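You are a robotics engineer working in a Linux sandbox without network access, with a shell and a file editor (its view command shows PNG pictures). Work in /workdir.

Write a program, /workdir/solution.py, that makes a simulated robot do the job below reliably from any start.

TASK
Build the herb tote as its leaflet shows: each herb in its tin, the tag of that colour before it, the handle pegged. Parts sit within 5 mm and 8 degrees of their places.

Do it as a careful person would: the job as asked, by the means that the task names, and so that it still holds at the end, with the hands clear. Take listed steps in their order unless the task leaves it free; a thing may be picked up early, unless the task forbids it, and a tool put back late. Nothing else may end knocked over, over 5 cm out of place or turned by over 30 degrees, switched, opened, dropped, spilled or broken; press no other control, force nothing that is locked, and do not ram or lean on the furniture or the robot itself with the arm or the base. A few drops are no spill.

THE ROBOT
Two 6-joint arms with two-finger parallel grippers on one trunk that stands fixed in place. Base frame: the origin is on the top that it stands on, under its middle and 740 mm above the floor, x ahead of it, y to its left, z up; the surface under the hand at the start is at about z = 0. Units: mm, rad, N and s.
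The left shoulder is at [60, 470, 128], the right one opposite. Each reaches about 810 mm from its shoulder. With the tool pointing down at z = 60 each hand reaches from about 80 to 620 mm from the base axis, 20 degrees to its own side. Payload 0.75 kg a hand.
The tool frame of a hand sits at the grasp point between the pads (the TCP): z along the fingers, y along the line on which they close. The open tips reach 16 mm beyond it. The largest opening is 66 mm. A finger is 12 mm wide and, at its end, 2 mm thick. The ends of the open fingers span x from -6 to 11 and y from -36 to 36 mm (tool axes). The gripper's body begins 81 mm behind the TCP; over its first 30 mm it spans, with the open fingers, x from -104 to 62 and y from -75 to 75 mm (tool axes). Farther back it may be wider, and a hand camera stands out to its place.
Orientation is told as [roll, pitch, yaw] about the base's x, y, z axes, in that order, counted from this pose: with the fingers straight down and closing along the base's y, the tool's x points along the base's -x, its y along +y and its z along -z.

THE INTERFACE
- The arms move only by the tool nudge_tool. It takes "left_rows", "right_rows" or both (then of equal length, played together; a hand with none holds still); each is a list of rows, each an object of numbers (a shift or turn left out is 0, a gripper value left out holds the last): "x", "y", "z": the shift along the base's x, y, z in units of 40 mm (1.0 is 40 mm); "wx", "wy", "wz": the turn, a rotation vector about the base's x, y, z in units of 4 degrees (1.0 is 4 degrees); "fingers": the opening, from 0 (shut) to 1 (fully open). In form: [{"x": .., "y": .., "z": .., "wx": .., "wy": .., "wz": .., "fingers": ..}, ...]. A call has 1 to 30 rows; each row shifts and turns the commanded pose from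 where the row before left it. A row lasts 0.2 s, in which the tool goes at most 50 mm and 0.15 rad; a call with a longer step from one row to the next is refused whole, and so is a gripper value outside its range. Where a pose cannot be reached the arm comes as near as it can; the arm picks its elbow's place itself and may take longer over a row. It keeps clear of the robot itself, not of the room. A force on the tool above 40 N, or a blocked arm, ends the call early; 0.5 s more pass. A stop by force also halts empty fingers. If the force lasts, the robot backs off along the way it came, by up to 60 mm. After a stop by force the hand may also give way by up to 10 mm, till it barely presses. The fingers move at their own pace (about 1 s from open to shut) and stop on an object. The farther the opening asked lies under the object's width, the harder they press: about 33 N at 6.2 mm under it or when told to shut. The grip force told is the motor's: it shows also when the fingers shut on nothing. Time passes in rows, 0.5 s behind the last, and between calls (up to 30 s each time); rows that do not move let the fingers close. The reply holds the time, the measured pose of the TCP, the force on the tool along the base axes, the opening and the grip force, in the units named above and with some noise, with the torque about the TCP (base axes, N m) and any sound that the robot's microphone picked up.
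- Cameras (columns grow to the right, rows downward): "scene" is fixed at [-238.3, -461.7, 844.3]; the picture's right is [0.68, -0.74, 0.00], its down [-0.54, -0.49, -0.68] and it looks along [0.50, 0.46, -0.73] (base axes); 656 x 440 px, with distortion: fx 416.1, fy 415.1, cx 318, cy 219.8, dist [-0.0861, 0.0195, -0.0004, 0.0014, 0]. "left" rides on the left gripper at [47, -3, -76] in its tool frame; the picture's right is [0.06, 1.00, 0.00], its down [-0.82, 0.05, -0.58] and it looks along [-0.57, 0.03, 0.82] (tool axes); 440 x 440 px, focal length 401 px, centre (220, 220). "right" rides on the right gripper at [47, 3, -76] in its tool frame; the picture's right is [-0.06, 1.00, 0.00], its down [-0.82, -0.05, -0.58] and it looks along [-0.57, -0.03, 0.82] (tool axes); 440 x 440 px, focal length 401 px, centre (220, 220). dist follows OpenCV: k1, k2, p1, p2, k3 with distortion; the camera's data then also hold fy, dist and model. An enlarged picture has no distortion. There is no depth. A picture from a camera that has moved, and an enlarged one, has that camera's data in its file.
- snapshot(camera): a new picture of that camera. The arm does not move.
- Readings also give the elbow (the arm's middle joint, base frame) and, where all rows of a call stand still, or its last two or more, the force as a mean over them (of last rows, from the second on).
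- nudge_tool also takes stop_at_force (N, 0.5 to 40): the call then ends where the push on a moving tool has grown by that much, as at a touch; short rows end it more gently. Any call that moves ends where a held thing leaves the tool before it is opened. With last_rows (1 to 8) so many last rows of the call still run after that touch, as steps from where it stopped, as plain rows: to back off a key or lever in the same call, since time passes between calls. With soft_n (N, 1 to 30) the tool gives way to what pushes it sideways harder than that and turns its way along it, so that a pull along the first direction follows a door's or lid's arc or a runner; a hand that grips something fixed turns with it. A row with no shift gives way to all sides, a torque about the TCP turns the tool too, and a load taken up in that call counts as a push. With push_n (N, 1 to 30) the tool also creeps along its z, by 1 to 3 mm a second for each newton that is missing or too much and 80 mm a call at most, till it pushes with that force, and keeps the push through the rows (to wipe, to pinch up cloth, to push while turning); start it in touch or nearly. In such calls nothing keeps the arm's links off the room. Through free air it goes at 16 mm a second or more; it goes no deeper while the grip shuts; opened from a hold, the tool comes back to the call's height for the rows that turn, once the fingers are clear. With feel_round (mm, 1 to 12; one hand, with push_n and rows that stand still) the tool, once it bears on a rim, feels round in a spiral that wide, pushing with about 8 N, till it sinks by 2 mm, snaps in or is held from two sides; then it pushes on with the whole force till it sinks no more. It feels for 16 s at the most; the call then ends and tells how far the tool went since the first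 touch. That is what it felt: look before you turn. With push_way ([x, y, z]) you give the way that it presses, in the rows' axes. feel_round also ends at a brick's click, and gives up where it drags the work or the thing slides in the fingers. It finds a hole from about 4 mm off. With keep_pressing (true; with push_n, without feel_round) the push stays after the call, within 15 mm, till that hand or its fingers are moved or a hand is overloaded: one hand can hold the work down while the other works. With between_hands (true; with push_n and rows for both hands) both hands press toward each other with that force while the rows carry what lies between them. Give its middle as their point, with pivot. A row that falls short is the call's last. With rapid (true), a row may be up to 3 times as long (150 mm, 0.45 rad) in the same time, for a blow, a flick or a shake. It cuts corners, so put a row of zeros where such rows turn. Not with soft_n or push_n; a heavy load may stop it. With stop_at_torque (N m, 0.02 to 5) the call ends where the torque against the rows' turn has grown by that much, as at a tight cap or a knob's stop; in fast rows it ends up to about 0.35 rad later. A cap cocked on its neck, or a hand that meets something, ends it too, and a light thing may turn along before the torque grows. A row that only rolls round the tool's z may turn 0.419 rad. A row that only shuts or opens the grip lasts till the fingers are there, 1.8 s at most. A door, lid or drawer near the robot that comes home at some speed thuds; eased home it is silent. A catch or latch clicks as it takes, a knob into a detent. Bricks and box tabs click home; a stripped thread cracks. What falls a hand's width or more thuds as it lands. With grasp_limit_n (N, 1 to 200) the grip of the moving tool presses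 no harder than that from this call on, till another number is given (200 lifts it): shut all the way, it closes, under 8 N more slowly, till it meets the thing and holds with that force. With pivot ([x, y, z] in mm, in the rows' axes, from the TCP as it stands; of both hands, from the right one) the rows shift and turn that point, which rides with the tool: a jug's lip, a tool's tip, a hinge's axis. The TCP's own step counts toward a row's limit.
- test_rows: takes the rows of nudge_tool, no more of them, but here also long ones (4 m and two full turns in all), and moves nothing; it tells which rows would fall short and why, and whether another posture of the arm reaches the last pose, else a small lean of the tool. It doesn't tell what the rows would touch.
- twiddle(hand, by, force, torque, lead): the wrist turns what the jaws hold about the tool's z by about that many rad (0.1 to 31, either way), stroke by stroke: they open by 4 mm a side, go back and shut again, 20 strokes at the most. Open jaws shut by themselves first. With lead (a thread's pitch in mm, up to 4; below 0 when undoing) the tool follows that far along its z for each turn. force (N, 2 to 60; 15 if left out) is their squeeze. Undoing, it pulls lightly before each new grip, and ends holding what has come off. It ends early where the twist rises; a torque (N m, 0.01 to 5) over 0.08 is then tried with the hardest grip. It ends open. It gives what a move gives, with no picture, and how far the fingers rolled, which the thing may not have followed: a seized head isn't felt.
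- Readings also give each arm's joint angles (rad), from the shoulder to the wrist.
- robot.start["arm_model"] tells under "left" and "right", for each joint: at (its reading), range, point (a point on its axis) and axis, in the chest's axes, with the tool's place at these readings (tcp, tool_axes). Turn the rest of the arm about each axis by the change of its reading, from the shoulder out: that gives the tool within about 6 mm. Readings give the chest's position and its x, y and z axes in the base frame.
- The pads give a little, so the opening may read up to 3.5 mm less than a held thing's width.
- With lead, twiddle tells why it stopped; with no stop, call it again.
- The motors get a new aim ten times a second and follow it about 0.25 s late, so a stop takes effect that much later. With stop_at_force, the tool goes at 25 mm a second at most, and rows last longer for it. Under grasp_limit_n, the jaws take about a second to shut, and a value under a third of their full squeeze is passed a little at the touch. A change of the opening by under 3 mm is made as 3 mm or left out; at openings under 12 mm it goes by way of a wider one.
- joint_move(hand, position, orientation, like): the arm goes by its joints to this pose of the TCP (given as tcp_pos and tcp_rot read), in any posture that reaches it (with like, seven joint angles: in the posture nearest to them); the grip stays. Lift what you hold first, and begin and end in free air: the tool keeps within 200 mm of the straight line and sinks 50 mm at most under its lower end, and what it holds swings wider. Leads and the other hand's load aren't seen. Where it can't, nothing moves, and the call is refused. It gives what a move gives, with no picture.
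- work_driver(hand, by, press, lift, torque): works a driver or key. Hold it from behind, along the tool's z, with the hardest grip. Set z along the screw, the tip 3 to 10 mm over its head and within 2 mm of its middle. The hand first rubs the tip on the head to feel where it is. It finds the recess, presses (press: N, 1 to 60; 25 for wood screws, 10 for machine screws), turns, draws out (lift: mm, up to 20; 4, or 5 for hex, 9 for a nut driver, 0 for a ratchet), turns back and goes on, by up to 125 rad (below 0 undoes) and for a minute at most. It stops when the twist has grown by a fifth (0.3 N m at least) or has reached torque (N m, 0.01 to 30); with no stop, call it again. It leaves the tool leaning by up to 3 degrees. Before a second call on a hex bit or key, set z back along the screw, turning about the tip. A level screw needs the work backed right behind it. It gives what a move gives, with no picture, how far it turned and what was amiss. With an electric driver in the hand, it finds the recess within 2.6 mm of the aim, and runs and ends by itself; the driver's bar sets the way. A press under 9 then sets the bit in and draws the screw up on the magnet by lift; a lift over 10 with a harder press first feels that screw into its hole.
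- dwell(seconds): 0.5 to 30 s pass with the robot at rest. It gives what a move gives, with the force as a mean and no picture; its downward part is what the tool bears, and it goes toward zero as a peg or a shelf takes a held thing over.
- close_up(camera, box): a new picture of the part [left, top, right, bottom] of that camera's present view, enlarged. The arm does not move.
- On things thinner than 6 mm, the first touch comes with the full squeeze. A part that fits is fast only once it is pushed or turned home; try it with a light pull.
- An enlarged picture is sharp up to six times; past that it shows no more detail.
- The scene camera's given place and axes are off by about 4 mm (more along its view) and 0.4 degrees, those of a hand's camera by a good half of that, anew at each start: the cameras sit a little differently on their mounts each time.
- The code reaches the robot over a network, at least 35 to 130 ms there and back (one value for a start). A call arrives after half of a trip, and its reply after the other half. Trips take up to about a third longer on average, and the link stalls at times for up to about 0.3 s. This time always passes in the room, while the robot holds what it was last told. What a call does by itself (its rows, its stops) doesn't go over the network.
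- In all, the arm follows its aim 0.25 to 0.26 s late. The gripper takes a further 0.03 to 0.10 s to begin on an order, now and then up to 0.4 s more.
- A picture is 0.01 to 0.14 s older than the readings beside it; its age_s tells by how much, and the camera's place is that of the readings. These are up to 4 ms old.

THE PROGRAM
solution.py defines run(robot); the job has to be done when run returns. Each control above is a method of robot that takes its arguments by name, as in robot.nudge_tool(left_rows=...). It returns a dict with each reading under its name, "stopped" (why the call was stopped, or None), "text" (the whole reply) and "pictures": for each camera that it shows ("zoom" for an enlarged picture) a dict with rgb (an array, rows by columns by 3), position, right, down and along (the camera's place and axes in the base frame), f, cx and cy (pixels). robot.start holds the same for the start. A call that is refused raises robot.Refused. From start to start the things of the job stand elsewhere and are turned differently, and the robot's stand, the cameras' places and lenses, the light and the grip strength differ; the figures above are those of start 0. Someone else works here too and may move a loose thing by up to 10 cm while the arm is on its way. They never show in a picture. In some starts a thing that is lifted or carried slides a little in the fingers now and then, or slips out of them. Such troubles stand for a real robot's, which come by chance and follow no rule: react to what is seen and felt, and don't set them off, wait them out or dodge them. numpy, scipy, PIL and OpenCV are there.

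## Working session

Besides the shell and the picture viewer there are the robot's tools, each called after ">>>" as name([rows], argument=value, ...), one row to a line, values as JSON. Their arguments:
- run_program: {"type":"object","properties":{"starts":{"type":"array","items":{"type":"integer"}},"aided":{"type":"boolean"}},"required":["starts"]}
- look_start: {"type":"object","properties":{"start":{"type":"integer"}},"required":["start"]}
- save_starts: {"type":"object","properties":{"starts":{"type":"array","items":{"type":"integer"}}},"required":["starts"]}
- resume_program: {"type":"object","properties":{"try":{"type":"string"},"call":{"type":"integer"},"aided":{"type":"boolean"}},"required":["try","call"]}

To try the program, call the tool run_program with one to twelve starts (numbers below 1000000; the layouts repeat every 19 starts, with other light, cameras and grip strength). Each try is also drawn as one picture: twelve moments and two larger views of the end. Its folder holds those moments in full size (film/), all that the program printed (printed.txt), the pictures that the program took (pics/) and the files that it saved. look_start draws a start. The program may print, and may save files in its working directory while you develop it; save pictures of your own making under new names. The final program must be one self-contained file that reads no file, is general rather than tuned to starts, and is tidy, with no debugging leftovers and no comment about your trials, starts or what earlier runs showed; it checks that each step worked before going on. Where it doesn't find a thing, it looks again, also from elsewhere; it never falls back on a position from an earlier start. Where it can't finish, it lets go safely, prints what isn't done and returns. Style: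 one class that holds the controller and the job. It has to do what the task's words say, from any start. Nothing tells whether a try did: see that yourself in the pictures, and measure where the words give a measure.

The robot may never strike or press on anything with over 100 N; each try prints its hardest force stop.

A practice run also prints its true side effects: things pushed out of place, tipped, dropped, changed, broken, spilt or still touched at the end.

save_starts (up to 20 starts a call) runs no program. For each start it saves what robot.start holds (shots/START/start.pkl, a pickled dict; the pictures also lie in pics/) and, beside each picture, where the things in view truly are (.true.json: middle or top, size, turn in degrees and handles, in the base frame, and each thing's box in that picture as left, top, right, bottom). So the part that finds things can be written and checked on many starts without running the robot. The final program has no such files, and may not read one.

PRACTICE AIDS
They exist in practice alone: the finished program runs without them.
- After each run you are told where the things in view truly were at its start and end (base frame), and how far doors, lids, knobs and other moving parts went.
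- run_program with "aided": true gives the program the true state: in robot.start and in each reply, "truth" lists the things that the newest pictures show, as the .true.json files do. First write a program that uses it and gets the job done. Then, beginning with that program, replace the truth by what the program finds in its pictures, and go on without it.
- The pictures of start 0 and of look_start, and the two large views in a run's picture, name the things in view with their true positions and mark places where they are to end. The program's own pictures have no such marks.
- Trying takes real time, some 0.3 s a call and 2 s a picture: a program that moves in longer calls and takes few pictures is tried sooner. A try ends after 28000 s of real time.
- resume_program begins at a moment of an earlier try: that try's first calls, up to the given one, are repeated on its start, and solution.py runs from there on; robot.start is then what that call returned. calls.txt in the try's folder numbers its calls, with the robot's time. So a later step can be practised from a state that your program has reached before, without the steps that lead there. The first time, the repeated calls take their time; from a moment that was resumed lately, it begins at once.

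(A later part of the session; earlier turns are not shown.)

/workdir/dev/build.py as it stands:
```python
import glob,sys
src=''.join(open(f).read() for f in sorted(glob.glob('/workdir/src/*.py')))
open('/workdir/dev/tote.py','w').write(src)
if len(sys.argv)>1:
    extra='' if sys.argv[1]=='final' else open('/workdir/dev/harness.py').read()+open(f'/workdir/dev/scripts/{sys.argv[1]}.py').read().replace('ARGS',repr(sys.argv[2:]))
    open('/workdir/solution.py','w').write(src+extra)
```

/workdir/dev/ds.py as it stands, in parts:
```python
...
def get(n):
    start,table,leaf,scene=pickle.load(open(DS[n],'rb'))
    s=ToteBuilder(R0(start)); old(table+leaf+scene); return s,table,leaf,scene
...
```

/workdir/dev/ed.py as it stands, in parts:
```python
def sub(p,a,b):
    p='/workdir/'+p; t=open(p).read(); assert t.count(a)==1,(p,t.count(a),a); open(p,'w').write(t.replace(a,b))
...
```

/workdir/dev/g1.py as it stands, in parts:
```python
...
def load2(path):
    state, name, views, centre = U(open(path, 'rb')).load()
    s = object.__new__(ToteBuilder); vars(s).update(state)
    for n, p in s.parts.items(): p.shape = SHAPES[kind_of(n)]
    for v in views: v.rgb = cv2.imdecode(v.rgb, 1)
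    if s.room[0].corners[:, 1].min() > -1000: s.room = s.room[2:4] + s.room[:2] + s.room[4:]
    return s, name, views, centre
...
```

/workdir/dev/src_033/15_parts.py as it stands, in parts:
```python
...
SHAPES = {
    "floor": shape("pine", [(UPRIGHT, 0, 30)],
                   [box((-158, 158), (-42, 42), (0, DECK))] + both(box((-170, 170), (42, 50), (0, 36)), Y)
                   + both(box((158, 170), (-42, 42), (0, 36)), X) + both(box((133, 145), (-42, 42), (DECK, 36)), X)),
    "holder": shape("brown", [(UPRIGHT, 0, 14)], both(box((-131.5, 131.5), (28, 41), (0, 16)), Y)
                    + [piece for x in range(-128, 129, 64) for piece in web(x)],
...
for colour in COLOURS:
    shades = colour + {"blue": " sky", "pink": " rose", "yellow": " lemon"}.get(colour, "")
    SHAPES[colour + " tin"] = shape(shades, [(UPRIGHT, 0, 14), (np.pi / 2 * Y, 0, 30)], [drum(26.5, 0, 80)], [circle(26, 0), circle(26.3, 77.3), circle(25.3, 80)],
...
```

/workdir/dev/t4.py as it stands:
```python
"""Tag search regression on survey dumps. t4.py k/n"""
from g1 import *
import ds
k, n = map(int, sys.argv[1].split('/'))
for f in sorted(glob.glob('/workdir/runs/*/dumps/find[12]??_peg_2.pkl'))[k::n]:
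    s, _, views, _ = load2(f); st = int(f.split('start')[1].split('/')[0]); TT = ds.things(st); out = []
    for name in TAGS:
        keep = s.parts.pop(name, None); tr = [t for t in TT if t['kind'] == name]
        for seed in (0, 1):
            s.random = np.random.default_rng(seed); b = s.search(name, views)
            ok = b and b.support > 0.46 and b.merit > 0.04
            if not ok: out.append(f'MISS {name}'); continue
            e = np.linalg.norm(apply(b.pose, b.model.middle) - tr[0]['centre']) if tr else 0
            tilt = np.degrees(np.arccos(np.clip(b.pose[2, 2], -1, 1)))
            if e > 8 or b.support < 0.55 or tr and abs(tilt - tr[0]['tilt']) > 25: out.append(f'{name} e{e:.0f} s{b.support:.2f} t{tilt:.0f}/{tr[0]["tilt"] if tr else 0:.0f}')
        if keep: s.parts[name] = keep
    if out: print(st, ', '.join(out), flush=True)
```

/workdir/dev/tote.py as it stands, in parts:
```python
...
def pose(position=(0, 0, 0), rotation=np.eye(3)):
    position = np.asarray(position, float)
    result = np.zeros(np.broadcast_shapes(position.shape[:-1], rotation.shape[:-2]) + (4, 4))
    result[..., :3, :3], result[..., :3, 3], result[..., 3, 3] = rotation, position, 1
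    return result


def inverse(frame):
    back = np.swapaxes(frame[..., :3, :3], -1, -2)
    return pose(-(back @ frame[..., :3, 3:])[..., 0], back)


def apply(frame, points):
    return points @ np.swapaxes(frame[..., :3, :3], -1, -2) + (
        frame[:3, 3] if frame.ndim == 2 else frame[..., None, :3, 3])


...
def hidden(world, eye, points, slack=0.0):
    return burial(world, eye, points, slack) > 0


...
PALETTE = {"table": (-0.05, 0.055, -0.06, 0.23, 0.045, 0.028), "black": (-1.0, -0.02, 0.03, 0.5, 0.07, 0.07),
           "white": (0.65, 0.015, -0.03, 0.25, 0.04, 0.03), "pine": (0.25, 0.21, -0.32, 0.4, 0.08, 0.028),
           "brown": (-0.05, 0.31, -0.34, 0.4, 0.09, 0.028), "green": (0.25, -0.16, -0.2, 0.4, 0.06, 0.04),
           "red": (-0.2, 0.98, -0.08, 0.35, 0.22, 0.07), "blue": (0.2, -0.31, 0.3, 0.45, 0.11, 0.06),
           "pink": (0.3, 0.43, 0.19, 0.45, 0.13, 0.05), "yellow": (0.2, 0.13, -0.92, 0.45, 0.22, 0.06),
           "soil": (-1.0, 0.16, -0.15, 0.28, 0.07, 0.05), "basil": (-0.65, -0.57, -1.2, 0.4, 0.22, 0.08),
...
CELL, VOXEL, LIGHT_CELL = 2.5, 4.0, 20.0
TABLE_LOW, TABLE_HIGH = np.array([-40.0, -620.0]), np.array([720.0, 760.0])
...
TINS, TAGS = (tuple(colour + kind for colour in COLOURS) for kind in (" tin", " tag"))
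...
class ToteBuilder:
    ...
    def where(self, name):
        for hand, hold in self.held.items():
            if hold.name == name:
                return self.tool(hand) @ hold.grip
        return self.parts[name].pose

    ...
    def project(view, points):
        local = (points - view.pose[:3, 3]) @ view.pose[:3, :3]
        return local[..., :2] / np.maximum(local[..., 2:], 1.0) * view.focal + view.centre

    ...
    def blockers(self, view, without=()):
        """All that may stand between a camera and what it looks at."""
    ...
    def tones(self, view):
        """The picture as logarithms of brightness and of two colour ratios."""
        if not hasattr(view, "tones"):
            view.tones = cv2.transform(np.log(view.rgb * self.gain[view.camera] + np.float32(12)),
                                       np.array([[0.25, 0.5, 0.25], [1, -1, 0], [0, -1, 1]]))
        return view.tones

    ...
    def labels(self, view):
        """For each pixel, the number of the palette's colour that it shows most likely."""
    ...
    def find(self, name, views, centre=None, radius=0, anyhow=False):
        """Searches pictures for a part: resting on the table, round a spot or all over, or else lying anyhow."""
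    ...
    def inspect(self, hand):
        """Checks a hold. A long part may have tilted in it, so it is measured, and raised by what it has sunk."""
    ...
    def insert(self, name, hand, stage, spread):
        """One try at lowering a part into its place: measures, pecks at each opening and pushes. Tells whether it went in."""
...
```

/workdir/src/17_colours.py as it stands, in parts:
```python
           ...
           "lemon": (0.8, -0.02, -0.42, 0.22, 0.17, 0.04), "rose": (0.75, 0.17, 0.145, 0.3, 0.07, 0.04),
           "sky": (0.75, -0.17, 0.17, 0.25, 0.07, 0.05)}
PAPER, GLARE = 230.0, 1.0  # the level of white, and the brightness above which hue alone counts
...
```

```bash
cd /workdir/dev; grep -n "def tones" -A12 ../src/*.py | cut -d- -f3- | cut -c1-160; cat > k5.py <<'EOF'
from g1 import *
np.set_printoptions(precision=3,suppress=True)
s,name,views,centre=load2('/workdir/runs/033_start84/dumps/find201_white_tag.pkl')
at=np.array([197.8,398.8,16.3]); N=[*PALETTE,None]; print(s.gain)
for v in views:
    c=s.project(v,at)
    if not ((c>20)&(c<v.size-20)).all(): continue
    r=int(22*v.focal/apply(inverse(v.pose),at)[2]); x,y=c.astype(int); sl=np.s_[max(y-r,0):y+r,max(x-r,0):x+r]
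    rgb=v.rgb[sl].reshape(-1,3); b=rgb.sum(1)>0.9*np.percentile(rgb.sum(1),97)
    L=s.labels(v)[sl].ravel()[b]; T=s.tones(v)[sl].reshape(-1,3)[b]
    cells=((at[:2]-TABLE_LOW)/LIGHT_CELL).astype(int)
    print(v.camera,np.median(rgb[b],0),np.median(T,0),'light',s.light[tuple(cells)].round(2),{N[k]:int(n) for k,n in zip(*np.unique(L,return_counts=True))})
EOF
OMP_NUM_THREADS=1 python3 k5.py
```

```text
../src/40_fit.py:13:    def tones(self, view):
        """The picture as logarithms of brightness and of two colour ratios."""
        if not hasattr(view, "tones"):
            view.tones = cv2.transform(np.log(view.rgb * self.gain[view.camera] + np.float32(12)),
                                       np.array([[0.25, 0.5, 0.25], [1, -1, 0], [0, -1, 1]]))
        return view.tones

    @staticmethod
    def edges_of(model, frame, eye):
        """Points on a part's edges and outline as seen from an eye, and the edges' directions."""
        local = apply(inverse(frame), eye)
        edges, (z, radius) = [model.edges], model.outline.T
        for side in (1, -1):
{'left': array([1.186, 1.322, 1.494], dtype=float32), 'right': array([1.   , 1.192, 1.386], dtype=float32), 'scene': array([1.031, 1.139, 1.285], dtype=float32)}
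left [219. 211. 197.] [ 5.67  -0.069  0.052] light 4.66 {'white': 257, 'sky': 694}
left [63.  60.  55.5] [ 4.512 -0.035  0.042] light 4.66 {'table': 14, 'black': 44}
left [221. 216. 212.] [ 5.701 -0.083  0.1  ] light 4.66 {'sky': 186}
left [224. 217. 211.] [ 5.704 -0.078  0.095] light 4.66 {'white': 1, 'sky': 153}
left [227.  222.5 213. ] [ 5.721 -0.083  0.078] light 4.66 {'white': 2, 'sky': 434}
left [232. 224. 210.] [ 5.727 -0.071  0.058] light 4.66 {'white': 196, 'sky': 714}
left [204. 198. 189.] [ 5.611 -0.075  0.073] light 4.66 {'white': 8, 'sky': 93}
scene [254. 254. 248.] [ 5.707 -0.095  0.093] light 4.66 {'white': 52, 'sky': 1774}
scene [255. 254. 251.] [ 5.71  -0.095  0.105] light 4.66 {'white': 55, 'sky': 1423}
scene [255. 254. 248.] [ 5.706 -0.095  0.093] light 4.66 {'white': 27, 'sky': 1016}
left [213. 205. 191.] [ 5.642 -0.068  0.052] light 4.66 {'white': 280, 'sky': 706}
left [254. 247. 231.] [ 5.817 -0.082  0.058] light 4.66 {'white': 25, 'sky': 311}
left [221. 216. 213.] [ 5.701 -0.083  0.1  ] light 4.66 {'sky': 195}
left [242. 235. 222.] [ 5.774 -0.077  0.064] light 4.66 {'white': 25, 'sky': 366}
left [30. 27. 26.] [ 3.874 -0.003  0.064] light 4.66 {'black': 505}
scene [255. 254. 248.] [ 5.707 -0.095  0.093] light 4.66 {'white': 60, 'sky': 1756}
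scene [255. 254. 251.] [ 5.71  -0.095  0.105] light 4.66 {'white': 64, 'sky': 1420}
scene [254. 254. 247.] [ 5.706 -0.095  0.091] light 4.66 {'white': 59, 'sky': 1030}
```

```bash
cd /workdir; python3 - <<'EOF'
import sys; sys.path.insert(0,'/workdir/dev')
from ed import *
sub('src/17_colours.py','''           "sky": (0.75, -0.17, 0.17, 0.25, 0.07, 0.05)}''','''           "sky": (0.75, -0.17, 0.17, 0.25, 0.07, 0.05), "snow": (0.95, -0.06, 0.06, 0.2, 0.035, 0.03)}''')
sub('src/15_parts.py','''    shades = colour + {"blue": " sky", "pink": " rose", "yellow": " lemon"}.get(colour, "")''','''    shades = colour + {"blue": " sky", "pink": " rose", "yellow": " lemon", "white": " snow"}[colour]''')
EOF
python3 dev/build.py; cd dev; cat > k6.py <<'EOF'
from g1 import *
N=[*PALETTE,None]
k,n=map(int,sys.argv[1].split('/'))
for f in sorted(glob.glob('/workdir/runs/*/dumps/find[12]??_peg_2.pkl'))[k::n]:
    s,_,views,_=load2(f); out=[]
    for name in TAGS+TINS:
        if name not in s.parts: continue
        L=[]
        for v in views[::2]:
            P=apply(s.where(name),SHAPES[name].core); px=s.project(v,P).round().astype(int); ok=((px>=0)&(px<v.size)).all(1)
            if ok.sum()<20: continue
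            ok[ok]=~hidden(s.blockers(v,[name]),v.pose[:3,3],P[ok],-2); L+=list(s.labels(v)[px[ok,1],px[ok,0]])
        c=np.bincount(L,minlength=len(N))/max(len(L),1); own=sum(c[N.index(x)] for x in SHAPES[name].colours)
        if c[N.index('snow')]>0.03 or own<0.35 or name[:5]=='white' and c[N.index('sky')]>0.03: out.append(f"{name} own{own:.2f} "+' '.join(f'{N[i]}{c[i]:.2f}' for i in np.argsort(-c)[:3]))
    if out: print(f.split('/')[3],' | '.join(out),flush=True)
EOF
export OMP_NUM_THREADS=1; (timeout 550 python3 k6.py 0/2 >/tmp/a.txt 2>&1 & timeout 550 python3 k6.py 1/2 >/tmp/b.txt 2>&1; wait); cat /tmp/a.txt /tmp/b.txt | cut -c1-260; python3 k5.py | cut -c50-
```

```text
028_start20 white tag own0.91 white0.71 snow0.20 table0.09
028_start24 white tin own0.48 table0.33 white0.29 snow0.19
028_start27 white tag own0.94 white0.91 table0.04 snow0.03
028_start29 pink tin own0.29 table0.52 pink0.27 black0.12 | white tin own0.32 table0.67 white0.32 black0.01
028_start32 white tag own0.91 white0.82 snow0.09 table0.08
028_start34 yellow tin own0.34 table0.53 yellow0.33 white0.09 | white tin own0.27 table0.69 white0.20 snow0.07
032_start57 white tag own0.98 snow0.59 white0.39 table0.02 | white tin own0.53 white0.32 table0.23 black0.23
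032_start59 yellow tin own0.18 table0.63 yellow0.15 black0.14
032_start61 blue tin own0.25 table0.57 blue0.24 black0.16 | white tin own0.55 white0.43 table0.37 snow0.13
032_start66 pink tin own0.30 table0.42 pink0.29 black0.28 | white tin own0.65 white0.39 snow0.26 table0.18
032_start70 white tag own0.79 snow0.67 white0.13 table0.11 | white tin own0.40 table0.46 white0.29 black0.14
032_start74 white tag own0.90 white0.52 snow0.38 table0.09
033_start77 white tag own0.92 white0.61 snow0.31 table0.08
033_start81 white tin own0.54 white0.45 table0.41 snow0.09
033_start83 blue tin own0.34 table0.49 blue0.31 white0.09 | white tin own0.34 table0.66 white0.31 snow0.03
033_start84 white tin own0.57 snow0.31 table0.30 white0.27
033_start86 white tag own0.68 white0.59 table0.32 snow0.08 | white tin own0.58 table0.35 snow0.32 white0.26
033_start91 blue tin own0.31 table0.58 blue0.29 black0.07 | white tin own0.29 table0.66 white0.29 black0.05
028_start21 white tag own1.00 white0.89 snow0.11 table0.00 | yellow tin own0.32 table0.54 yellow0.32 black0.08 | white tin own0.34 table0.58 white0.33 black0.06
028_start28 pink tin own0.33 table0.58 pink0.29 black0.09
028_start31 pink tin own0.22 table0.61 pink0.21 black0.14 | yellow tin own0.33 table0.61 yellow0.33 black0.03
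028_start33 pink tin own0.28 table0.59 pink0.28 black0.12
028_start36 white tag own0.89 white0.82 table0.11 snow0.07 | white tin own0.26 table0.72 white0.25 snow0.02
032_start58 white tag own0.88 snow0.47 white0.41 table0.11 | white tin own0.73 white0.66 black0.22 snow0.07
032_start63 white tag own0.94 white0.76 snow0.17 table0.05 | yellow tin own0.30 table0.58 yellow0.30 black0.05
032_start68 white tag own0.99 snow0.63 white0.35 table0.01
032_start75 white tag own0.88 white0.78 table0.11 snow0.11
033_start80 blue tin own0.31 table0.47 blue0.29 black0.21 | white tin own0.62 white0.46 table0.35 snow0.16
033_start82 white tag own0.96 white0.81 snow0.15 table0.04 | yellow tin own0.29 table0.61 yellow0.28 black0.06 | white tin own0.42 table0.55 white0.37 snow0.05
033_start84 white tin own0.54 table0.33 snow0.27 white0.26
033_start85 pink tin own0.33 table0.51 pink0.31 black0.14 | white tin own0.70 white0.35 snow0.34 table0.18
033_start88 yellow tin own0.30 table0.57 yellow0.29 white0.08
033_start90 pink tin own0.28 table0.67 pink0.24 black0.05 | white tin own0.70 white0.52 snow0.18 black0.16
32), 'right': array([1.   , 1.192, 1.386], dtype=float32), 'scene': array([1.031, 1.139, 1.285], dtype=float32)}
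t 4.66 {'snow': 951}
t 4.66 {'table': 14, 'black': 44}
t 4.66 {'snow': 186}
t 4.66 {'snow': 154}
ight 4.66 {'snow': 436}
t 4.66 {'snow': 910}
t 4.66 {'snow': 101}
ht 4.66 {'snow': 1826}
ht 4.66 {'snow': 1478}
ht 4.66 {'snow': 1043}
t 4.66 {'snow': 986}
t 4.66 {'snow': 336}
t 4.66 {'snow': 195}
t 4.66 {'snow': 391}
.66 {'black': 505}
ht 4.66 {'snow': 1816}
ht 4.66 {'snow': 1484}
ht 4.66 {'white': 1, 'snow': 1088}
```

```bash
cd /workdir; python3 dev/build.py b && cp -r src dev/src_034
cd dev; (export OMP_NUM_THREADS=1; nohup sh -c "python3 t4.py 0/2 > /tmp/t4a.txt 2>&1; python3 t4.py 1/2 > /tmp/t4b.txt 2>&1" >/dev/null 2>&1 &)
```

```text
(no output)
```

>>> run_program(starts=[95,97,98,100,101,103,105,107,108,111,112,113])

```text
start 95: the program ran to its end; ended at 3920 s after 1961 calls; force stops 0; side effects: none; picture: runs/034_start95/film.png
truly, at the start (base frame, mm): pine tote floor middle [254.0, 60.0, 18.0], turned -92.0 degrees; four-hole tin holder middle [219.0, 385.0, 8.0], turned -90.0 degrees; green end board middle [443.0, 459.0, 115.0], turned -83.0 degrees; pine slat middle [372.0, 6.0, 22.0], turned -92.0 degrees; pink herb tag middle [344.0, 569.0, 9.0], turned 72.0 degrees; green end board middle [451.0, 395.0, 115.0], turned -83.0 degrees; pine slat middle [412.0, 5.0, 22.0], turned -92.0 degrees; chive plug middle [402.0, -223.0, 74.0], turned -104.0 degrees; basil plug middle [281.0, -380.0, 63.0], turned 11.0 degrees; blue herb tin middle [370.0, -388.0, 40.0], turned -127.0 degrees; tote handle middle [452.0, 3.0, 26.0], turned -92.0 degrees; blue herb tag middle [273.0, 345.0, 15.0], turned 94.0 degrees; red wooden peg middle [554.0, 412.0, 20.0], turned 171.0 degrees; purple sage plug middle [321.0, -272.0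, 66.0], turned -7.0 degrees; red wooden peg middle [55.0, 311.0, 20.0], turned -72.0 degrees; yellow herb tin middle [601.0, -251.0, 40.0], turned -100.0 degrees
truly, at the end (base frame, mm): pine tote floor middle [254.0, 61.0, 18.0], turned -92.0 degrees; four-hole tin holder middle [254.0, 60.0, 22.0], turned -92.0 degrees; green end board middle [248.0, -91.0, 124.0], turned -92.0 degrees; pine slat middle [212.0, 62.0, 73.0], turned 88.0 degrees; pink herb tag middle [213.0, 93.0, 89.0], turned -92.0 degrees; green end board middle [260.0, 212.0, 124.0], turned -92.0 degrees; pine slat middle [296.0, 58.0, 73.0], turned -92.0 degrees; chive plug middle [251.0, 28.0, 92.0], turned 179.0 degrees; basil plug middle [257.0, 154.0, 81.0], turned -83.0 degrees; blue herb tin middle [257.0, 156.0, 54.0], turned 123.0 degrees; tote handle middle [254.0, 60.0, 207.0], turned -92.0 degrees; blue herb tag middle [214.0, 157.0, 89.0], turned -92.0 degrees; red wooden peg middle [260.0, 226.0, 212.0], turned 167.0 degrees; purple sage plug middle [256.0, 92.0, 84.0], turned -80.0 degrees; red wooden peg middle [248.0, -108.0, 212.0], turned 100.0 degrees; yellow herb tin middle [252.0, 28.0, 54.0], turned -118.0 degrees
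left: [] 1961

start 97: the program ran to its end; ended at 3802 s after 2006 calls; force stops 0; side effects: none; picture: runs/034_start97/film.png
truly, at the start (base frame, mm): pine tote floor middle [284.0, 0.0, 18.0], turned -90.0 degrees; four-hole tin holder middle [183.0, 273.0, 8.0], turned -180.0 degrees; green end board middle [469.0, 410.0, 115.0], turned -90.0 degrees; pine slat middle [397.0, -18.0, 22.0], turned -88.0 degrees; pink herb tag middle [583.0, 461.0, 9.0], turned -97.0 degrees; green end board middle [469.0, 345.0, 115.0], turned -90.0 degrees; pine slat middle [437.0, -17.0, 22.0], turned -88.0 degrees; chive plug middle [521.0, -257.0, 74.0], turned 26.0 degrees; basil plug middle [399.0, -301.0, 63.0], turned 112.0 degrees; blue herb tin middle [255.0, -416.0, 40.0], turned -52.0 degrees; tote handle middle [477.0, -15.0, 26.0], turned -88.0 degrees; blue herb tag middle [232.0, 388.0, 9.0], turned -51.0 degrees; red wooden peg middle [490.0, 203.0, 20.0], turned 35.0 degrees; purple sage plug middle [82.0, -110.0, 66.0], turned -125.0 degrees; red wooden peg middle [360.0, 142.0, 20.0], turned 36.0 degrees; yellow herb tin middle [137.0, 64.0, 40.0], turned 42.0 degrees
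truly, at the end (base frame, mm): pine tote floor middle [284.0, 1.0, 18.0], turned -90.0 degrees; four-hole tin holder middle [283.0, 1.0, 22.0], turned -90.0 degrees; green end board middle [284.0, 153.0, 124.0], turned -90.0 degrees; pine slat middle [326.0, 1.0, 73.0], turned -90.0 degrees; pink herb tag middle [240.0, 34.0, 89.0], turned -90.0 degrees; green end board middle [284.0, -150.0, 124.0], turned -90.0 degrees; pine slat middle [242.0, 1.0, 73.0], turned -90.0 degrees; chive plug middle [282.0, -30.0, 92.0], turned -62.0 degrees; basil plug middle [283.0, 97.0, 81.0], turned 162.0 degrees; blue herb tin middle [282.0, 97.0, 54.0], turned -101.0 degrees; tote handle middle [284.0, 1.0, 207.0], turned -90.0 degrees; blue herb tag middle [242.0, 96.0, 89.0], turned -90.0 degrees; red wooden peg middle [283.0, 167.0, 212.0], turned 35.0 degrees; purple sage plug middle [282.0, 32.0, 84.0], turned -125.0 degrees; red wooden peg middle [284.0, -166.0, 212.0], turned 106.0 degrees; yellow herb tin middle [283.0, -31.0, 54.0], turned -106.0 degrees
498 yellow tin it has moved
left: [] 2006

start 98: the program ran to its end; ended at 3380 s after 1765 calls; force stops 0; side effects: none; picture: runs/034_start98/film.png
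truly, at the start (base frame, mm): pine tote floor middle [233.0, 4.0, 18.0], turned 65.0 degrees; four-hole tin holder middle [248.0, 367.0, 8.0], turned 89.0 degrees; green end board middle [468.0, 402.0, 115.0], turned -92.0 degrees; pine slat middle [404.0, 3.0, 22.0], turned -92.0 degrees; pink herb tag middle [300.0, 200.0, 8.0], turned -175.0 degrees; green end board middle [466.0, 337.0, 115.0], turned -92.0 degrees; pine slat middle [444.0, 2.0, 22.0], turned -92.0 degrees; chive plug middle [538.0, -368.0, 74.0], turned 31.0 degrees; basil plug middle [192.0, -357.0, 63.0], turned 90.0 degrees; blue herb tin middle [385.0, -231.0, 40.0], turned 151.0 degrees; tote handle middle [484.0, 1.0, 26.0], turned -92.0 degrees; blue herb tag middle [165.0, 291.0, 9.0], turned -10.0 degrees; red wooden peg middle [679.0, 323.0, 20.0], turned -57.0 degrees; purple sage plug middle [520.0, -273.0, 66.0], turned -87.0 degrees; red wooden peg middle [668.0, 260.0, 20.0], turned 108.0 degrees; yellow herb tin middle [315.0, -497.0, 40.0], turned -106.0 degrees
truly, at the end (base frame, mm): pine tote floor middle [232.0, 6.0, 18.0], turned 65.0 degrees; four-hole tin holder middle [232.0, 5.0, 22.0], turned 65.0 degrees; green end board middle [296.0, 143.0, 124.0], turned -115.0 degrees; pine slat middle [194.0, 24.0, 73.0], turned -115.0 degrees; pink herb tag middle [207.0, 52.0, 89.0], turned -115.0 degrees; green end board middle [169.0, -132.0, 124.0], turned -115.0 degrees; pine slat middle [271.0, -12.0, 73.0], turned -115.0 degrees; chive plug middle [220.0, -26.0, 92.0], turned -130.0 degrees; basil plug middle [273.0, 91.0, 81.0], turned -99.0 degrees; blue herb tin middle [273.0, 91.0, 54.0], turned -129.0 degrees; tote handle middle [233.0, 5.0, 207.0], turned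 -115.0 degrees; blue herb tag middle [234.0, 109.0, 89.0], turned -115.0 degrees; red wooden peg middle [303.0, 156.0, 212.0], turned -110.0 degrees; purple sage plug middle [246.0, 33.0, 84.0], turned 66.0 degrees; red wooden peg middle [162.0, -147.0, 212.0], turned 61.0 degrees; yellow herb tin middle [219.0, -25.0, 54.0], turned 50.0 degrees
1188 yellow tag the fingers met something
left: [] 1765

start 100: the program ran to its end; ended at 3632 s after 1874 calls; force stops 0; side effects: none; picture: runs/034_start100/film.png
truly, at the start (base frame, mm): pine tote floor middle [299.0, 104.0, 18.0], turned -93.0 degrees; four-hole tin holder middle [269.0, 435.0, 8.0], turned -90.0 degrees; green end board middle [469.0, 510.0, 115.0], turned -90.0 degrees; pine slat middle [403.0, 103.0, 22.0], turned -94.0 degrees; pink herb tag middle [319.0, 579.0, 10.0], turned 147.0 degrees; green end board middle [469.0, 445.0, 115.0], turned -90.0 degrees; pine slat middle [443.0, 100.0, 22.0], turned -94.0 degrees; chive plug middle [366.0, -320.0, 74.0], turned -147.0 degrees; basil plug middle [73.0, -60.0, 63.0], turned -94.0 degrees; blue herb tin middle [244.0, -135.0, 40.0], turned -50.0 degrees; tote handle middle [483.0, 97.0, 26.0], turned -94.0 degrees; blue herb tag middle [200.0, 327.0, 8.0], turned -103.0 degrees; red wooden peg middle [429.0, 574.0, 20.0], turned 114.0 degrees; purple sage plug middle [521.0, -186.0, 66.0], turned -43.0 degrees; red wooden peg middle [493.0, 314.0, 20.0], turned 168.0 degrees; yellow herb tin middle [107.0, -166.0, 40.0], turned -180.0 degrees
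truly, at the end (base frame, mm): pine tote floor middle [298.0, 104.0, 18.0], turned -93.0 degrees; four-hole tin holder middle [297.0, 104.0, 22.0], turned -93.0 degrees; green end board middle [306.0, 256.0, 124.0], turned -93.0 degrees; pine slat middle [256.0, 106.0, 73.0], turned 88.0 degrees; pink herb tag middle [258.0, 137.0, 89.0], turned -92.0 degrees; green end board middle [292.0, -47.0, 124.0], turned -93.0 degrees; pine slat middle [342.0, 102.0, 73.0], turned -93.0 degrees; chive plug middle [298.0, 72.0, 92.0], turned -76.0 degrees; basil plug middle [301.0, 200.0, 81.0], turned 80.0 degrees; blue herb tin middle [302.0, 200.0, 54.0], turned 21.0 degrees; tote handle middle [299.0, 103.0, 207.0], turned -93.0 degrees; blue herb tag middle [259.0, 202.0, 89.0], turned -92.0 degrees; red wooden peg middle [307.0, 270.0, 212.0], turned 100.0 degrees; purple sage plug middle [299.0, 137.0, 84.0], turned -118.0 degrees; red wooden peg middle [292.0, -64.0, 212.0], turned 156.0 degrees; yellow herb tin middle [297.0, 72.0, 54.0], turned -166.0 degrees
left: [] 1874

start 101: the program ran to its end; ended at 4115 s after 2076 calls; force stops 0; side effects: none; picture: runs/034_start101/film.png
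truly, at the start (base frame, mm): pine tote floor middle [292.0, 5.0, 18.0], turned -90.0 degrees; four-hole tin holder middle [269.0, 335.0, 8.0], turned -90.0 degrees; green end board middle [513.0, 410.0, 115.0], turned -94.0 degrees; pine slat middle [390.0, 2.0, 22.0], turned -89.0 degrees; pink herb tag middle [208.0, 331.0, 10.0], turned -37.0 degrees; green end board middle [508.0, 345.0, 115.0], turned -94.0 degrees; pine slat middle [430.0, 2.0, 22.0], turned -89.0 degrees; chive plug middle [404.0, -223.0, 74.0], turned 82.0 degrees; basil plug middle [328.0, -375.0, 63.0], turned -102.0 degrees; blue herb tin middle [475.0, -307.0, 40.0], turned 153.0 degrees; tote handle middle [470.0, 3.0, 26.0], turned -89.0 degrees; blue herb tag middle [203.0, 408.0, 9.0], turned -8.0 degrees; red wooden peg middle [463.0, 464.0, 20.0], turned 169.0 degrees; purple sage plug middle [151.0, -73.0, 66.0], turned 89.0 degrees; red wooden peg middle [199.0, 17.0, 20.0], turned 70.0 degrees; yellow herb tin middle [212.0, -281.0, 40.0], turned -63.0 degrees
truly, at the end (base frame, mm): pine tote floor middle [292.0, 4.0, 18.0], turned -90.0 degrees; four-hole tin holder middle [292.0, 4.0, 22.0], turned -90.0 degrees; green end board middle [291.0, -147.0, 124.0], turned -90.0 degrees; pine slat middle [334.0, 4.0, 73.0], turned -90.0 degrees; pink herb tag middle [249.0, 38.0, 89.0], turned -90.0 degrees; green end board middle [292.0, 156.0, 124.0], turned -90.0 degrees; pine slat middle [249.0, 4.0, 73.0], turned -90.0 degrees; chive plug middle [292.0, -28.0, 92.0], turned 5.0 degrees; basil plug middle [294.0, 99.0, 81.0], turned -21.0 degrees; blue herb tin middle [293.0, 99.0, 54.0], turned 71.0 degrees; tote handle middle [292.0, 5.0, 207.0], turned -90.0 degrees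; blue herb tag middle [250.0, 101.0, 89.0], turned -90.0 degrees; red wooden peg middle [291.0, 171.0, 212.0], turned 162.0 degrees; purple sage plug middle [290.0, 34.0, 84.0], turned 105.0 degrees; red wooden peg middle [292.0, -162.0, 212.0], turned 167.0 degrees; yellow herb tin middle [293.0, -28.0, 54.0], turned 73.0 degrees
403 blue tin it has moved
left: [] 2076

start 103: the program ran to its end; ended at 3808 s after 1999 calls; force stops 0; side effects: none; picture: runs/034_start103/film.png
truly, at the start (base frame, mm): pine tote floor middle [195.0, 14.0, 18.0], turned 122.0 degrees; four-hole tin holder middle [256.0, 340.0, 8.0], turned -91.0 degrees; green end board middle [469.0, 410.0, 115.0], turned -90.0 degrees; pine slat middle [364.0, -5.0, 22.0], turned -88.0 degrees; green end board middle [469.0, 345.0, 115.0], turned -90.0 degrees; pine slat middle [404.0, -4.0, 22.0], turned -88.0 degrees; chive plug middle [417.0, -391.0, 74.0], turned 101.0 degrees; basil plug middle [314.0, -507.0, 63.0], turned -39.0 degrees; blue herb tin middle [139.0, -316.0, 40.0], turned -23.0 degrees; tote handle middle [444.0, -2.0, 26.0], turned -88.0 degrees; blue herb tag middle [379.0, 504.0, 9.0], turned 75.0 degrees; red wooden peg middle [577.0, 239.0, 20.0], turned -52.0 degrees; purple sage plug middle [570.0, -305.0, 66.0], turned -160.0 degrees; red wooden peg middle [174.0, 248.0, 20.0], turned -63.0 degrees; yellow herb tin middle [257.0, -331.0, 40.0], turned -39.0 degrees; pink herb tin middle [185.0, -199.0, 40.0], turned -179.0 degrees
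truly, at the end (base frame, mm): pine tote floor middle [195.0, 15.0, 18.0], turned 122.0 degrees; four-hole tin holder middle [194.0, 14.0, 22.0], turned -58.0 degrees; green end board middle [275.0, -113.0, 124.0], turned -58.0 degrees; pine slat middle [231.0, 38.0, 73.0], turned -58.0 degrees; pink herb tag middle [142.0, 21.0, 89.0], turned -58.0 degrees; green end board middle [115.0, 144.0, 124.0], turned 122.0 degrees; pine slat middle [159.0, -7.0, 73.0], turned 122.0 degrees; chive plug middle [211.0, -15.0, 92.0], turned -172.0 degrees; basil plug middle [145.0, 96.0, 81.0], turned -128.0 degrees; blue herb tin middle [144.0, 95.0, 54.0], turned -143.0 degrees; tote handle middle [196.0, 14.0, 207.0], turned -58.0 degrees; blue herb tag middle [109.0, 73.0, 89.0], turned -58.0 degrees; red wooden peg middle [285.0, -127.0, 212.0], turned -24.0 degrees; purple sage plug middle [176.0, 40.0, 84.0], turned -90.0 degrees; red wooden peg middle [106.0, 155.0, 212.0], turned -78.0 degrees; yellow herb tin middle [211.0, -14.0, 54.0], turned 99.0 degrees
1519 white tag it sat badly in the fingers
left: [] 1999

start 105: the program ran to its end; ended at 3917 s after 2075 calls; force stops 0; side effects: none; picture: runs/034_start105/film.png
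truly, at the start (base frame, mm): pine tote floor middle [284.0, 0.0, 18.0], turned -90.0 degrees; four-hole tin holder middle [272.0, 376.0, 8.0], turned -91.0 degrees; green end board middle [475.0, 410.0, 115.0], turned -87.0 degrees; pine slat middle [409.0, -15.0, 22.0], turned -86.0 degrees; green end board middle [478.0, 346.0, 115.0], turned -87.0 degrees; pine slat middle [449.0, -13.0, 22.0], turned -86.0 degrees; chive plug middle [560.0, -366.0, 74.0], turned -76.0 degrees; basil plug middle [356.0, -457.0, 63.0], turned -123.0 degrees; blue herb tin middle [58.0, -285.0, 40.0], turned 65.0 degrees; tote handle middle [489.0, -10.0, 26.0], turned -86.0 degrees; blue herb tag middle [253.0, 409.0, 12.0], turned 89.0 degrees; red wooden peg middle [612.0, 297.0, 20.0], turned -34.0 degrees; purple sage plug middle [454.0, -238.0, 66.0], turned -173.0 degrees; red wooden peg middle [288.0, 204.0, 20.0], turned -49.0 degrees; yellow herb tin middle [131.0, -92.0, 40.0], turned 150.0 degrees; pink herb tin middle [193.0, -233.0, 40.0], turned 130.0 degrees
truly, at the end (base frame, mm): pine tote floor middle [283.0, 1.0, 18.0], turned -90.0 degrees; four-hole tin holder middle [283.0, 1.0, 22.0], turned -90.0 degrees; green end board middle [283.0, -150.0, 124.0], turned -90.0 degrees; pine slat middle [326.0, 1.0, 73.0], turned -90.0 degrees; pink herb tag middle [240.0, 33.0, 89.0], turned -90.0 degrees; green end board middle [283.0, 152.0, 124.0], turned -90.0 degrees; pine slat middle [240.0, 1.0, 73.0], turned -90.0 degrees; chive plug middle [282.0, -32.0, 92.0], turned -30.0 degrees; basil plug middle [281.0, 96.0, 81.0], turned 108.0 degrees; blue herb tin middle [282.0, 97.0, 54.0], turned -129.0 degrees; tote handle middle [283.0, 0.0, 207.0],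 turned -90.0 degrees; blue herb tag middle [239.0, 97.0, 89.0], turned -90.0 degrees; red wooden peg middle [283.0, 168.0, 212.0], turned -68.0 degrees; purple sage plug middle [285.0, 32.0, 84.0], turned -115.0 degrees; red wooden peg middle [283.0, -167.0, 212.0], turned -32.0 degrees; yellow herb tin middle [283.0, -31.0, 54.0], turned 149.0 degrees
1158 slat 2 it did not come to rest in its place
left: [] 2075

start 107: the program ran to its end; ended at 4412 s after 2411 calls; force stops 0; side effects: none; picture: runs/034_start107/film.png
truly, at the start (base frame, mm): pine tote floor middle [206.0, 26.0, 18.0], turned 124.0 degrees; four-hole tin holder middle [109.0, 280.0, 8.0], turned -170.0 degrees; green end board middle [462.0, 397.0, 115.0], turned -89.0 degrees; pine slat middle [390.0, -11.0, 22.0], turned -89.0 degrees; pink herb tag middle [223.0, 420.0, 9.0], turned -10.0 degrees; green end board middle [464.0, 332.0, 115.0], turned -89.0 degrees; pine slat middle [430.0, -11.0, 22.0], turned -89.0 degrees; chive plug middle [478.0, -333.0, 74.0], turned -168.0 degrees; basil plug middle [376.0, -328.0, 63.0], turned -57.0 degrees; blue herb tin middle [288.0, -331.0, 40.0], turned 86.0 degrees; tote handle middle [470.0, -10.0, 26.0], turned -89.0 degrees; blue herb tag middle [430.0, 481.0, 9.0], turned 119.0 degrees; red wooden peg middle [274.0, 482.0, 20.0], turned -131.0 degrees; purple sage plug middle [414.0, -238.0, 66.0], turned -100.0 degrees; red wooden peg middle [578.0, 263.0, 20.0], turned -9.0 degrees; yellow herb tin middle [310.0, -226.0, 40.0], turned 100.0 degrees
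truly, at the end (base frame, mm): pine tote floor middle [206.0, 26.0, 18.0], turned 125.0 degrees; four-hole tin holder middle [205.0, 26.0, 22.0], turned 125.0 degrees; green end board middle [292.0, -98.0, 124.0], turned -55.0 degrees; pine slat middle [242.0, 51.0, 73.0], turned -55.0 degrees; pink herb tag middle [152.0, 27.0, 89.0], turned -55.0 degrees; green end board middle [120.0, 151.0, 124.0], turned 125.0 degrees; pine slat middle [171.0, 2.0, 73.0], turned -55.0 degrees; chive plug middle [225.0, 0.0, 92.0], turned 128.0 degrees; basil plug middle [152.0, 107.0, 81.0], turned 93.0 degrees; blue herb tin middle [151.0, 106.0, 54.0], turned -88.0 degrees; tote handle middle [205.0, 27.0, 207.0], turned -55.0 degrees; blue herb tag middle [116.0, 80.0, 89.0], turned -55.0 degrees; red wooden peg middle [110.0, 165.0, 212.0], turned 52.0 degrees; purple sage plug middle [186.0, 55.0, 84.0], turned 79.0 degrees; red wooden peg middle [301.0, -109.0, 212.0], turned 21.0 degrees; yellow herb tin middle [224.0, 0.0, 54.0], turned -102.0 degrees
669 white tin it would not go in
1119 slat 1 it did not come to rest in its place
left: [] 2411

start 108: the program ran to its end; ended at 4098 s after 2258 calls; force stops 0; side effects: none; picture: runs/034_start108/film.png
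truly, at the start (base frame, mm): pine tote floor middle [190.0, -6.0, 18.0], turned 89.0 degrees; four-hole tin holder middle [268.0, 328.0, 8.0], turned -89.0 degrees; green end board middle [494.0, 433.0, 115.0], turned -86.0 degrees; pine slat middle [402.0, 21.0, 22.0], turned -90.0 degrees; green end board middle [498.0, 368.0, 115.0], turned -86.0 degrees; pine slat middle [442.0, 21.0, 22.0], turned -90.0 degrees; chive plug middle [474.0, -441.0, 74.0], turned -74.0 degrees; basil plug middle [324.0, -489.0, 63.0], turned 52.0 degrees; blue herb tin middle [444.0, -256.0, 40.0], turned 89.0 degrees; tote handle middle [482.0, 21.0, 26.0], turned -90.0 degrees; blue herb tag middle [343.0, 518.0, 9.0], turned -51.0 degrees; red wooden peg middle [341.0, 94.0, 20.0], turned 7.0 degrees; purple sage plug middle [321.0, 14.0, 66.0], turned -127.0 degrees; red wooden peg middle [412.0, 496.0, 20.0], turned -163.0 degrees; yellow herb tin middle [522.0, -345.0, 40.0], turned 178.0 degrees; pink herb tin middle [317.0, -198.0, 40.0], turned -161.0 degrees
truly, at the end (base frame, mm): pine tote floor middle [190.0, -6.0, 18.0], turned 89.0 degrees; four-hole tin holder middle [189.0, -7.0, 22.0], turned 89.0 degrees; green end board middle [193.0, 144.0, 124.0], turned -91.0 degrees; pine slat middle [233.0, -7.0, 73.0], turned -91.0 degrees; pink herb tag middle [147.0, 26.0, 89.0], turned -91.0 degrees; green end board middle [188.0, -158.0, 124.0], turned -91.0 degrees; pine slat middle [147.0, -6.0, 73.0], turned -91.0 degrees; chive plug middle [189.0, -40.0, 92.0], turned 47.0 degrees; tote handle middle [191.0, -6.0, 207.0], turned -91.0 degrees; blue herb tag middle [148.0, 90.0, 89.0], turned -91.0 degrees; red wooden peg middle [189.0, -173.0, 212.0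], turned 19.0 degrees; purple sage plug middle [188.0, 25.0, 84.0], turned -99.0 degrees; yellow herb tin middle [189.0, -39.0, 54.0], turned -172.0 degrees; pink herb tin middle [189.0, 24.0, 54.0], turned 47.0 degrees; yellow herb tag middle [146.0, -37.0, 89.0], turned -91.0 degrees; white herb tin middle [189.0, -104.0, 54.0], turned 138.0 degrees
913 slat 1 it did not come to rest in its place
1156 slat 1 it did not come to rest in its place
left: [] 2258

start 111: the program ran to its end; ended at 4234 s after 2214 calls; force stops 0; side effects: none; picture: runs/034_start111/film.png
truly, at the start (base frame, mm): pine tote floor middle [284.0, 200.0, 18.0], turned -90.0 degrees; four-hole tin holder middle [206.0, 558.0, 8.0], turned 102.0 degrees; green end board middle [469.0, 610.0, 115.0], turned -90.0 degrees; pine slat middle [399.0, 200.0, 22.0], turned -90.0 degrees; pink herb tag middle [285.0, 421.0, 9.0], turned 23.0 degrees; green end board middle [469.0, 545.0, 115.0], turned -90.0 degrees; pine slat middle [439.0, 200.0, 22.0], turned -90.0 degrees; chive plug middle [435.0, -237.0, 74.0], turned -166.0 degrees; basil plug middle [542.0, -270.0, 63.0], turned 135.0 degrees; blue herb tin middle [262.0, -38.0, 40.0], turned -149.0 degrees; tote handle middle [479.0, 200.0, 26.0], turned -90.0 degrees; blue herb tag middle [199.0, 231.0, 9.0], turned -128.0 degrees; red wooden peg middle [571.0, 420.0, 20.0], turned 121.0 degrees; purple sage plug middle [150.0, 180.0, 66.0], turned 173.0 degrees; red wooden peg middle [623.0, 401.0, 20.0], turned -74.0 degrees; yellow herb tin middle [511.0, -162.0, 40.0], turned 98.0 degrees
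truly, at the end (base frame, mm): pine tote floor middle [284.0, 200.0, 18.0], turned -90.0 degrees; four-hole tin holder middle [283.0, 201.0, 22.0], turned 90.0 degrees; green end board middle [283.0, 49.0, 124.0], turned -90.0 degrees; pine slat middle [326.0, 200.0, 73.0], turned -90.0 degrees; pink herb tag middle [240.0, 232.0, 89.0], turned -90.0 degrees; green end board middle [284.0, 351.0, 124.0], turned -90.0 degrees; pine slat middle [241.0, 200.0, 73.0], turned 90.0 degrees; chive plug middle [284.0, 168.0, 92.0], turned -102.0 degrees; basil plug middle [284.0, 300.0, 81.0], turned 14.0 degrees; blue herb tin middle [284.0, 298.0, 54.0], turned -106.0 degrees; tote handle middle [283.0, 201.0, 207.0], turned -90.0 degrees; blue herb tag middle [240.0, 296.0, 89.0], turned -90.0 degrees; red wooden peg middle [283.0, 367.0, 212.0], turned 76.0 degrees; purple sage plug middle [282.0, 235.0, 84.0], turned -161.0 degrees; red wooden peg middle [283.0, 34.0, 212.0], turned -86.0 degrees; yellow herb tin middle [282.0, 169.0, 54.0], turned -131.0 degrees
1132 slat 2 it sat badly in the fingers
left: [] 2214

start 112: the program ran to its end; ended at 4215 s after 2216 calls; force stops 0; side effects: none; picture: runs/034_start112/film.png
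truly, at the start (base frame, mm): pine tote floor middle [297.0, 15.0, 18.0], turned -93.0 degrees; four-hole tin holder middle [272.0, 338.0, 8.0], turned -88.0 degrees; green end board middle [469.0, 410.0, 115.0], turned -90.0 degrees; pine slat middle [404.0, -9.0, 22.0], turned -90.0 degrees; pink herb tag middle [585.0, 348.0, 9.0], turned -30.0 degrees; green end board middle [469.0, 345.0, 115.0], turned -90.0 degrees; pine slat middle [444.0, -9.0, 22.0], turned -90.0 degrees; chive plug middle [120.0, -218.0, 74.0], turned 29.0 degrees; basil plug middle [301.0, -416.0, 63.0], turned -115.0 degrees; blue herb tin middle [380.0, -382.0, 40.0], turned 5.0 degrees; tote handle middle [484.0, -8.0, 26.0], turned -90.0 degrees; blue herb tag middle [165.0, 158.0, 9.0], turned 73.0 degrees; red wooden peg middle [437.0, 205.0, 20.0], turned -117.0 degrees; purple sage plug middle [278.0, -217.0, 66.0], turned -141.0 degrees; red wooden peg middle [354.0, 501.0, 20.0], turned -25.0 degrees; yellow herb tin middle [137.0, -315.0, 40.0], turned 39.0 degrees
truly, at the end (base frame, mm): pine tote floor middle [298.0, 17.0, 18.0], turned -93.0 degrees; four-hole tin holder middle [297.0, 17.0, 22.0], turned -93.0 degrees; green end board middle [306.0, 169.0, 124.0], turned -93.0 degrees; pine slat middle [340.0, 15.0, 73.0], turned -93.0 degrees; pink herb tag middle [257.0, 51.0, 89.0], turned -93.0 degrees; green end board middle [289.0, -134.0, 124.0], turned -93.0 degrees; pine slat middle [256.0, 20.0, 73.0], turned -93.0 degrees; chive plug middle [295.0, -18.0, 92.0], turned -129.0 degrees; basil plug middle [304.0, 111.0, 81.0], turned 31.0 degrees; blue herb tin middle [303.0, 113.0, 54.0], turned -89.0 degrees; tote handle middle [299.0, 18.0, 207.0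], turned -93.0 degrees; red wooden peg middle [308.0, 184.0, 212.0], turned -119.0 degrees; red wooden peg middle [290.0, -149.0, 212.0], turned -51.0 degrees; white herb tin middle [290.0, -80.0, 54.0], turned -5.0 degrees; parsley plug middle [291.0, -81.0, 77.0], turned -34.0 degrees; white herb tag middle [250.0, -77.0, 89.0], turned -93.0 degrees
left: [] 2216

start 113: the program ran to its end; ended at 3778 s after 1957 calls; force stops 0; side effects: none; picture: runs/034_start113/film.png
truly, at the start (base frame, mm): pine tote floor middle [196.0, 10.0, 18.0], turned -82.0 degrees; four-hole tin holder middle [243.0, 370.0, 8.0], turned -80.0 degrees; green end board middle [469.0, 410.0, 115.0], turned -90.0 degrees; pine slat middle [395.0, -17.0, 22.0], turned -88.0 degrees; pink herb tag middle [315.0, 435.0, 8.0], turned -57.0 degrees; green end board middle [469.0, 345.0, 115.0], turned -90.0 degrees; pine slat middle [435.0, -16.0, 22.0], turned -88.0 degrees; chive plug middle [503.0, -317.0, 74.0], turned 81.0 degrees; basil plug middle [406.0, -505.0, 63.0], turned -133.0 degrees; blue herb tin middle [323.0, -361.0, 40.0], turned 127.0 degrees; tote handle middle [475.0, -15.0, 26.0], turned -88.0 degrees; blue herb tag middle [439.0, 508.0, 9.0], turned -8.0 degrees; red wooden peg middle [344.0, 101.0, 20.0], turned 31.0 degrees; purple sage plug middle [407.0, -290.0, 66.0], turned 77.0 degrees; red wooden peg middle [561.0, 258.0, 20.0], turned 87.0 degrees; yellow herb tin middle [251.0, -233.0, 40.0], turned -10.0 degrees
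truly, at the end (base frame, mm): pine tote floor middle [197.0, 10.0, 18.0], turned -82.0 degrees; four-hole tin holder middle [198.0, 9.0, 22.0], turned -82.0 degrees; green end board middle [219.0, -140.0, 124.0], turned -81.0 degrees; pine slat middle [239.0, 16.0, 73.0], turned -82.0 degrees; pink herb tag middle [150.0, 35.0, 89.0], turned -82.0 degrees; green end board middle [175.0, 160.0, 124.0], turned -82.0 degrees; pine slat middle [155.0, 4.0, 73.0], turned 98.0 degrees; chive plug middle [202.0, -22.0, 92.0], turned 40.0 degrees; basil plug middle [183.0, 103.0, 81.0], turned 74.0 degrees; blue herb tin middle [183.0, 104.0, 54.0], turned -119.0 degrees; tote handle middle [198.0, 10.0, 207.0], turned -81.0 degrees; blue herb tag middle [141.0, 99.0, 89.0], turned -82.0 degrees; red wooden peg middle [223.0, -156.0, 212.0], turned 23.0 degrees; purple sage plug middle [195.0, 41.0, 84.0], turned 128.0 degrees; red wooden peg middle [173.0, 175.0, 212.0], turned 96.0 degrees; yellow herb tin middle [202.0, -21.0, 54.0], turned 44.0 degrees
477 pink tin it has moved
left: [] 1957
```

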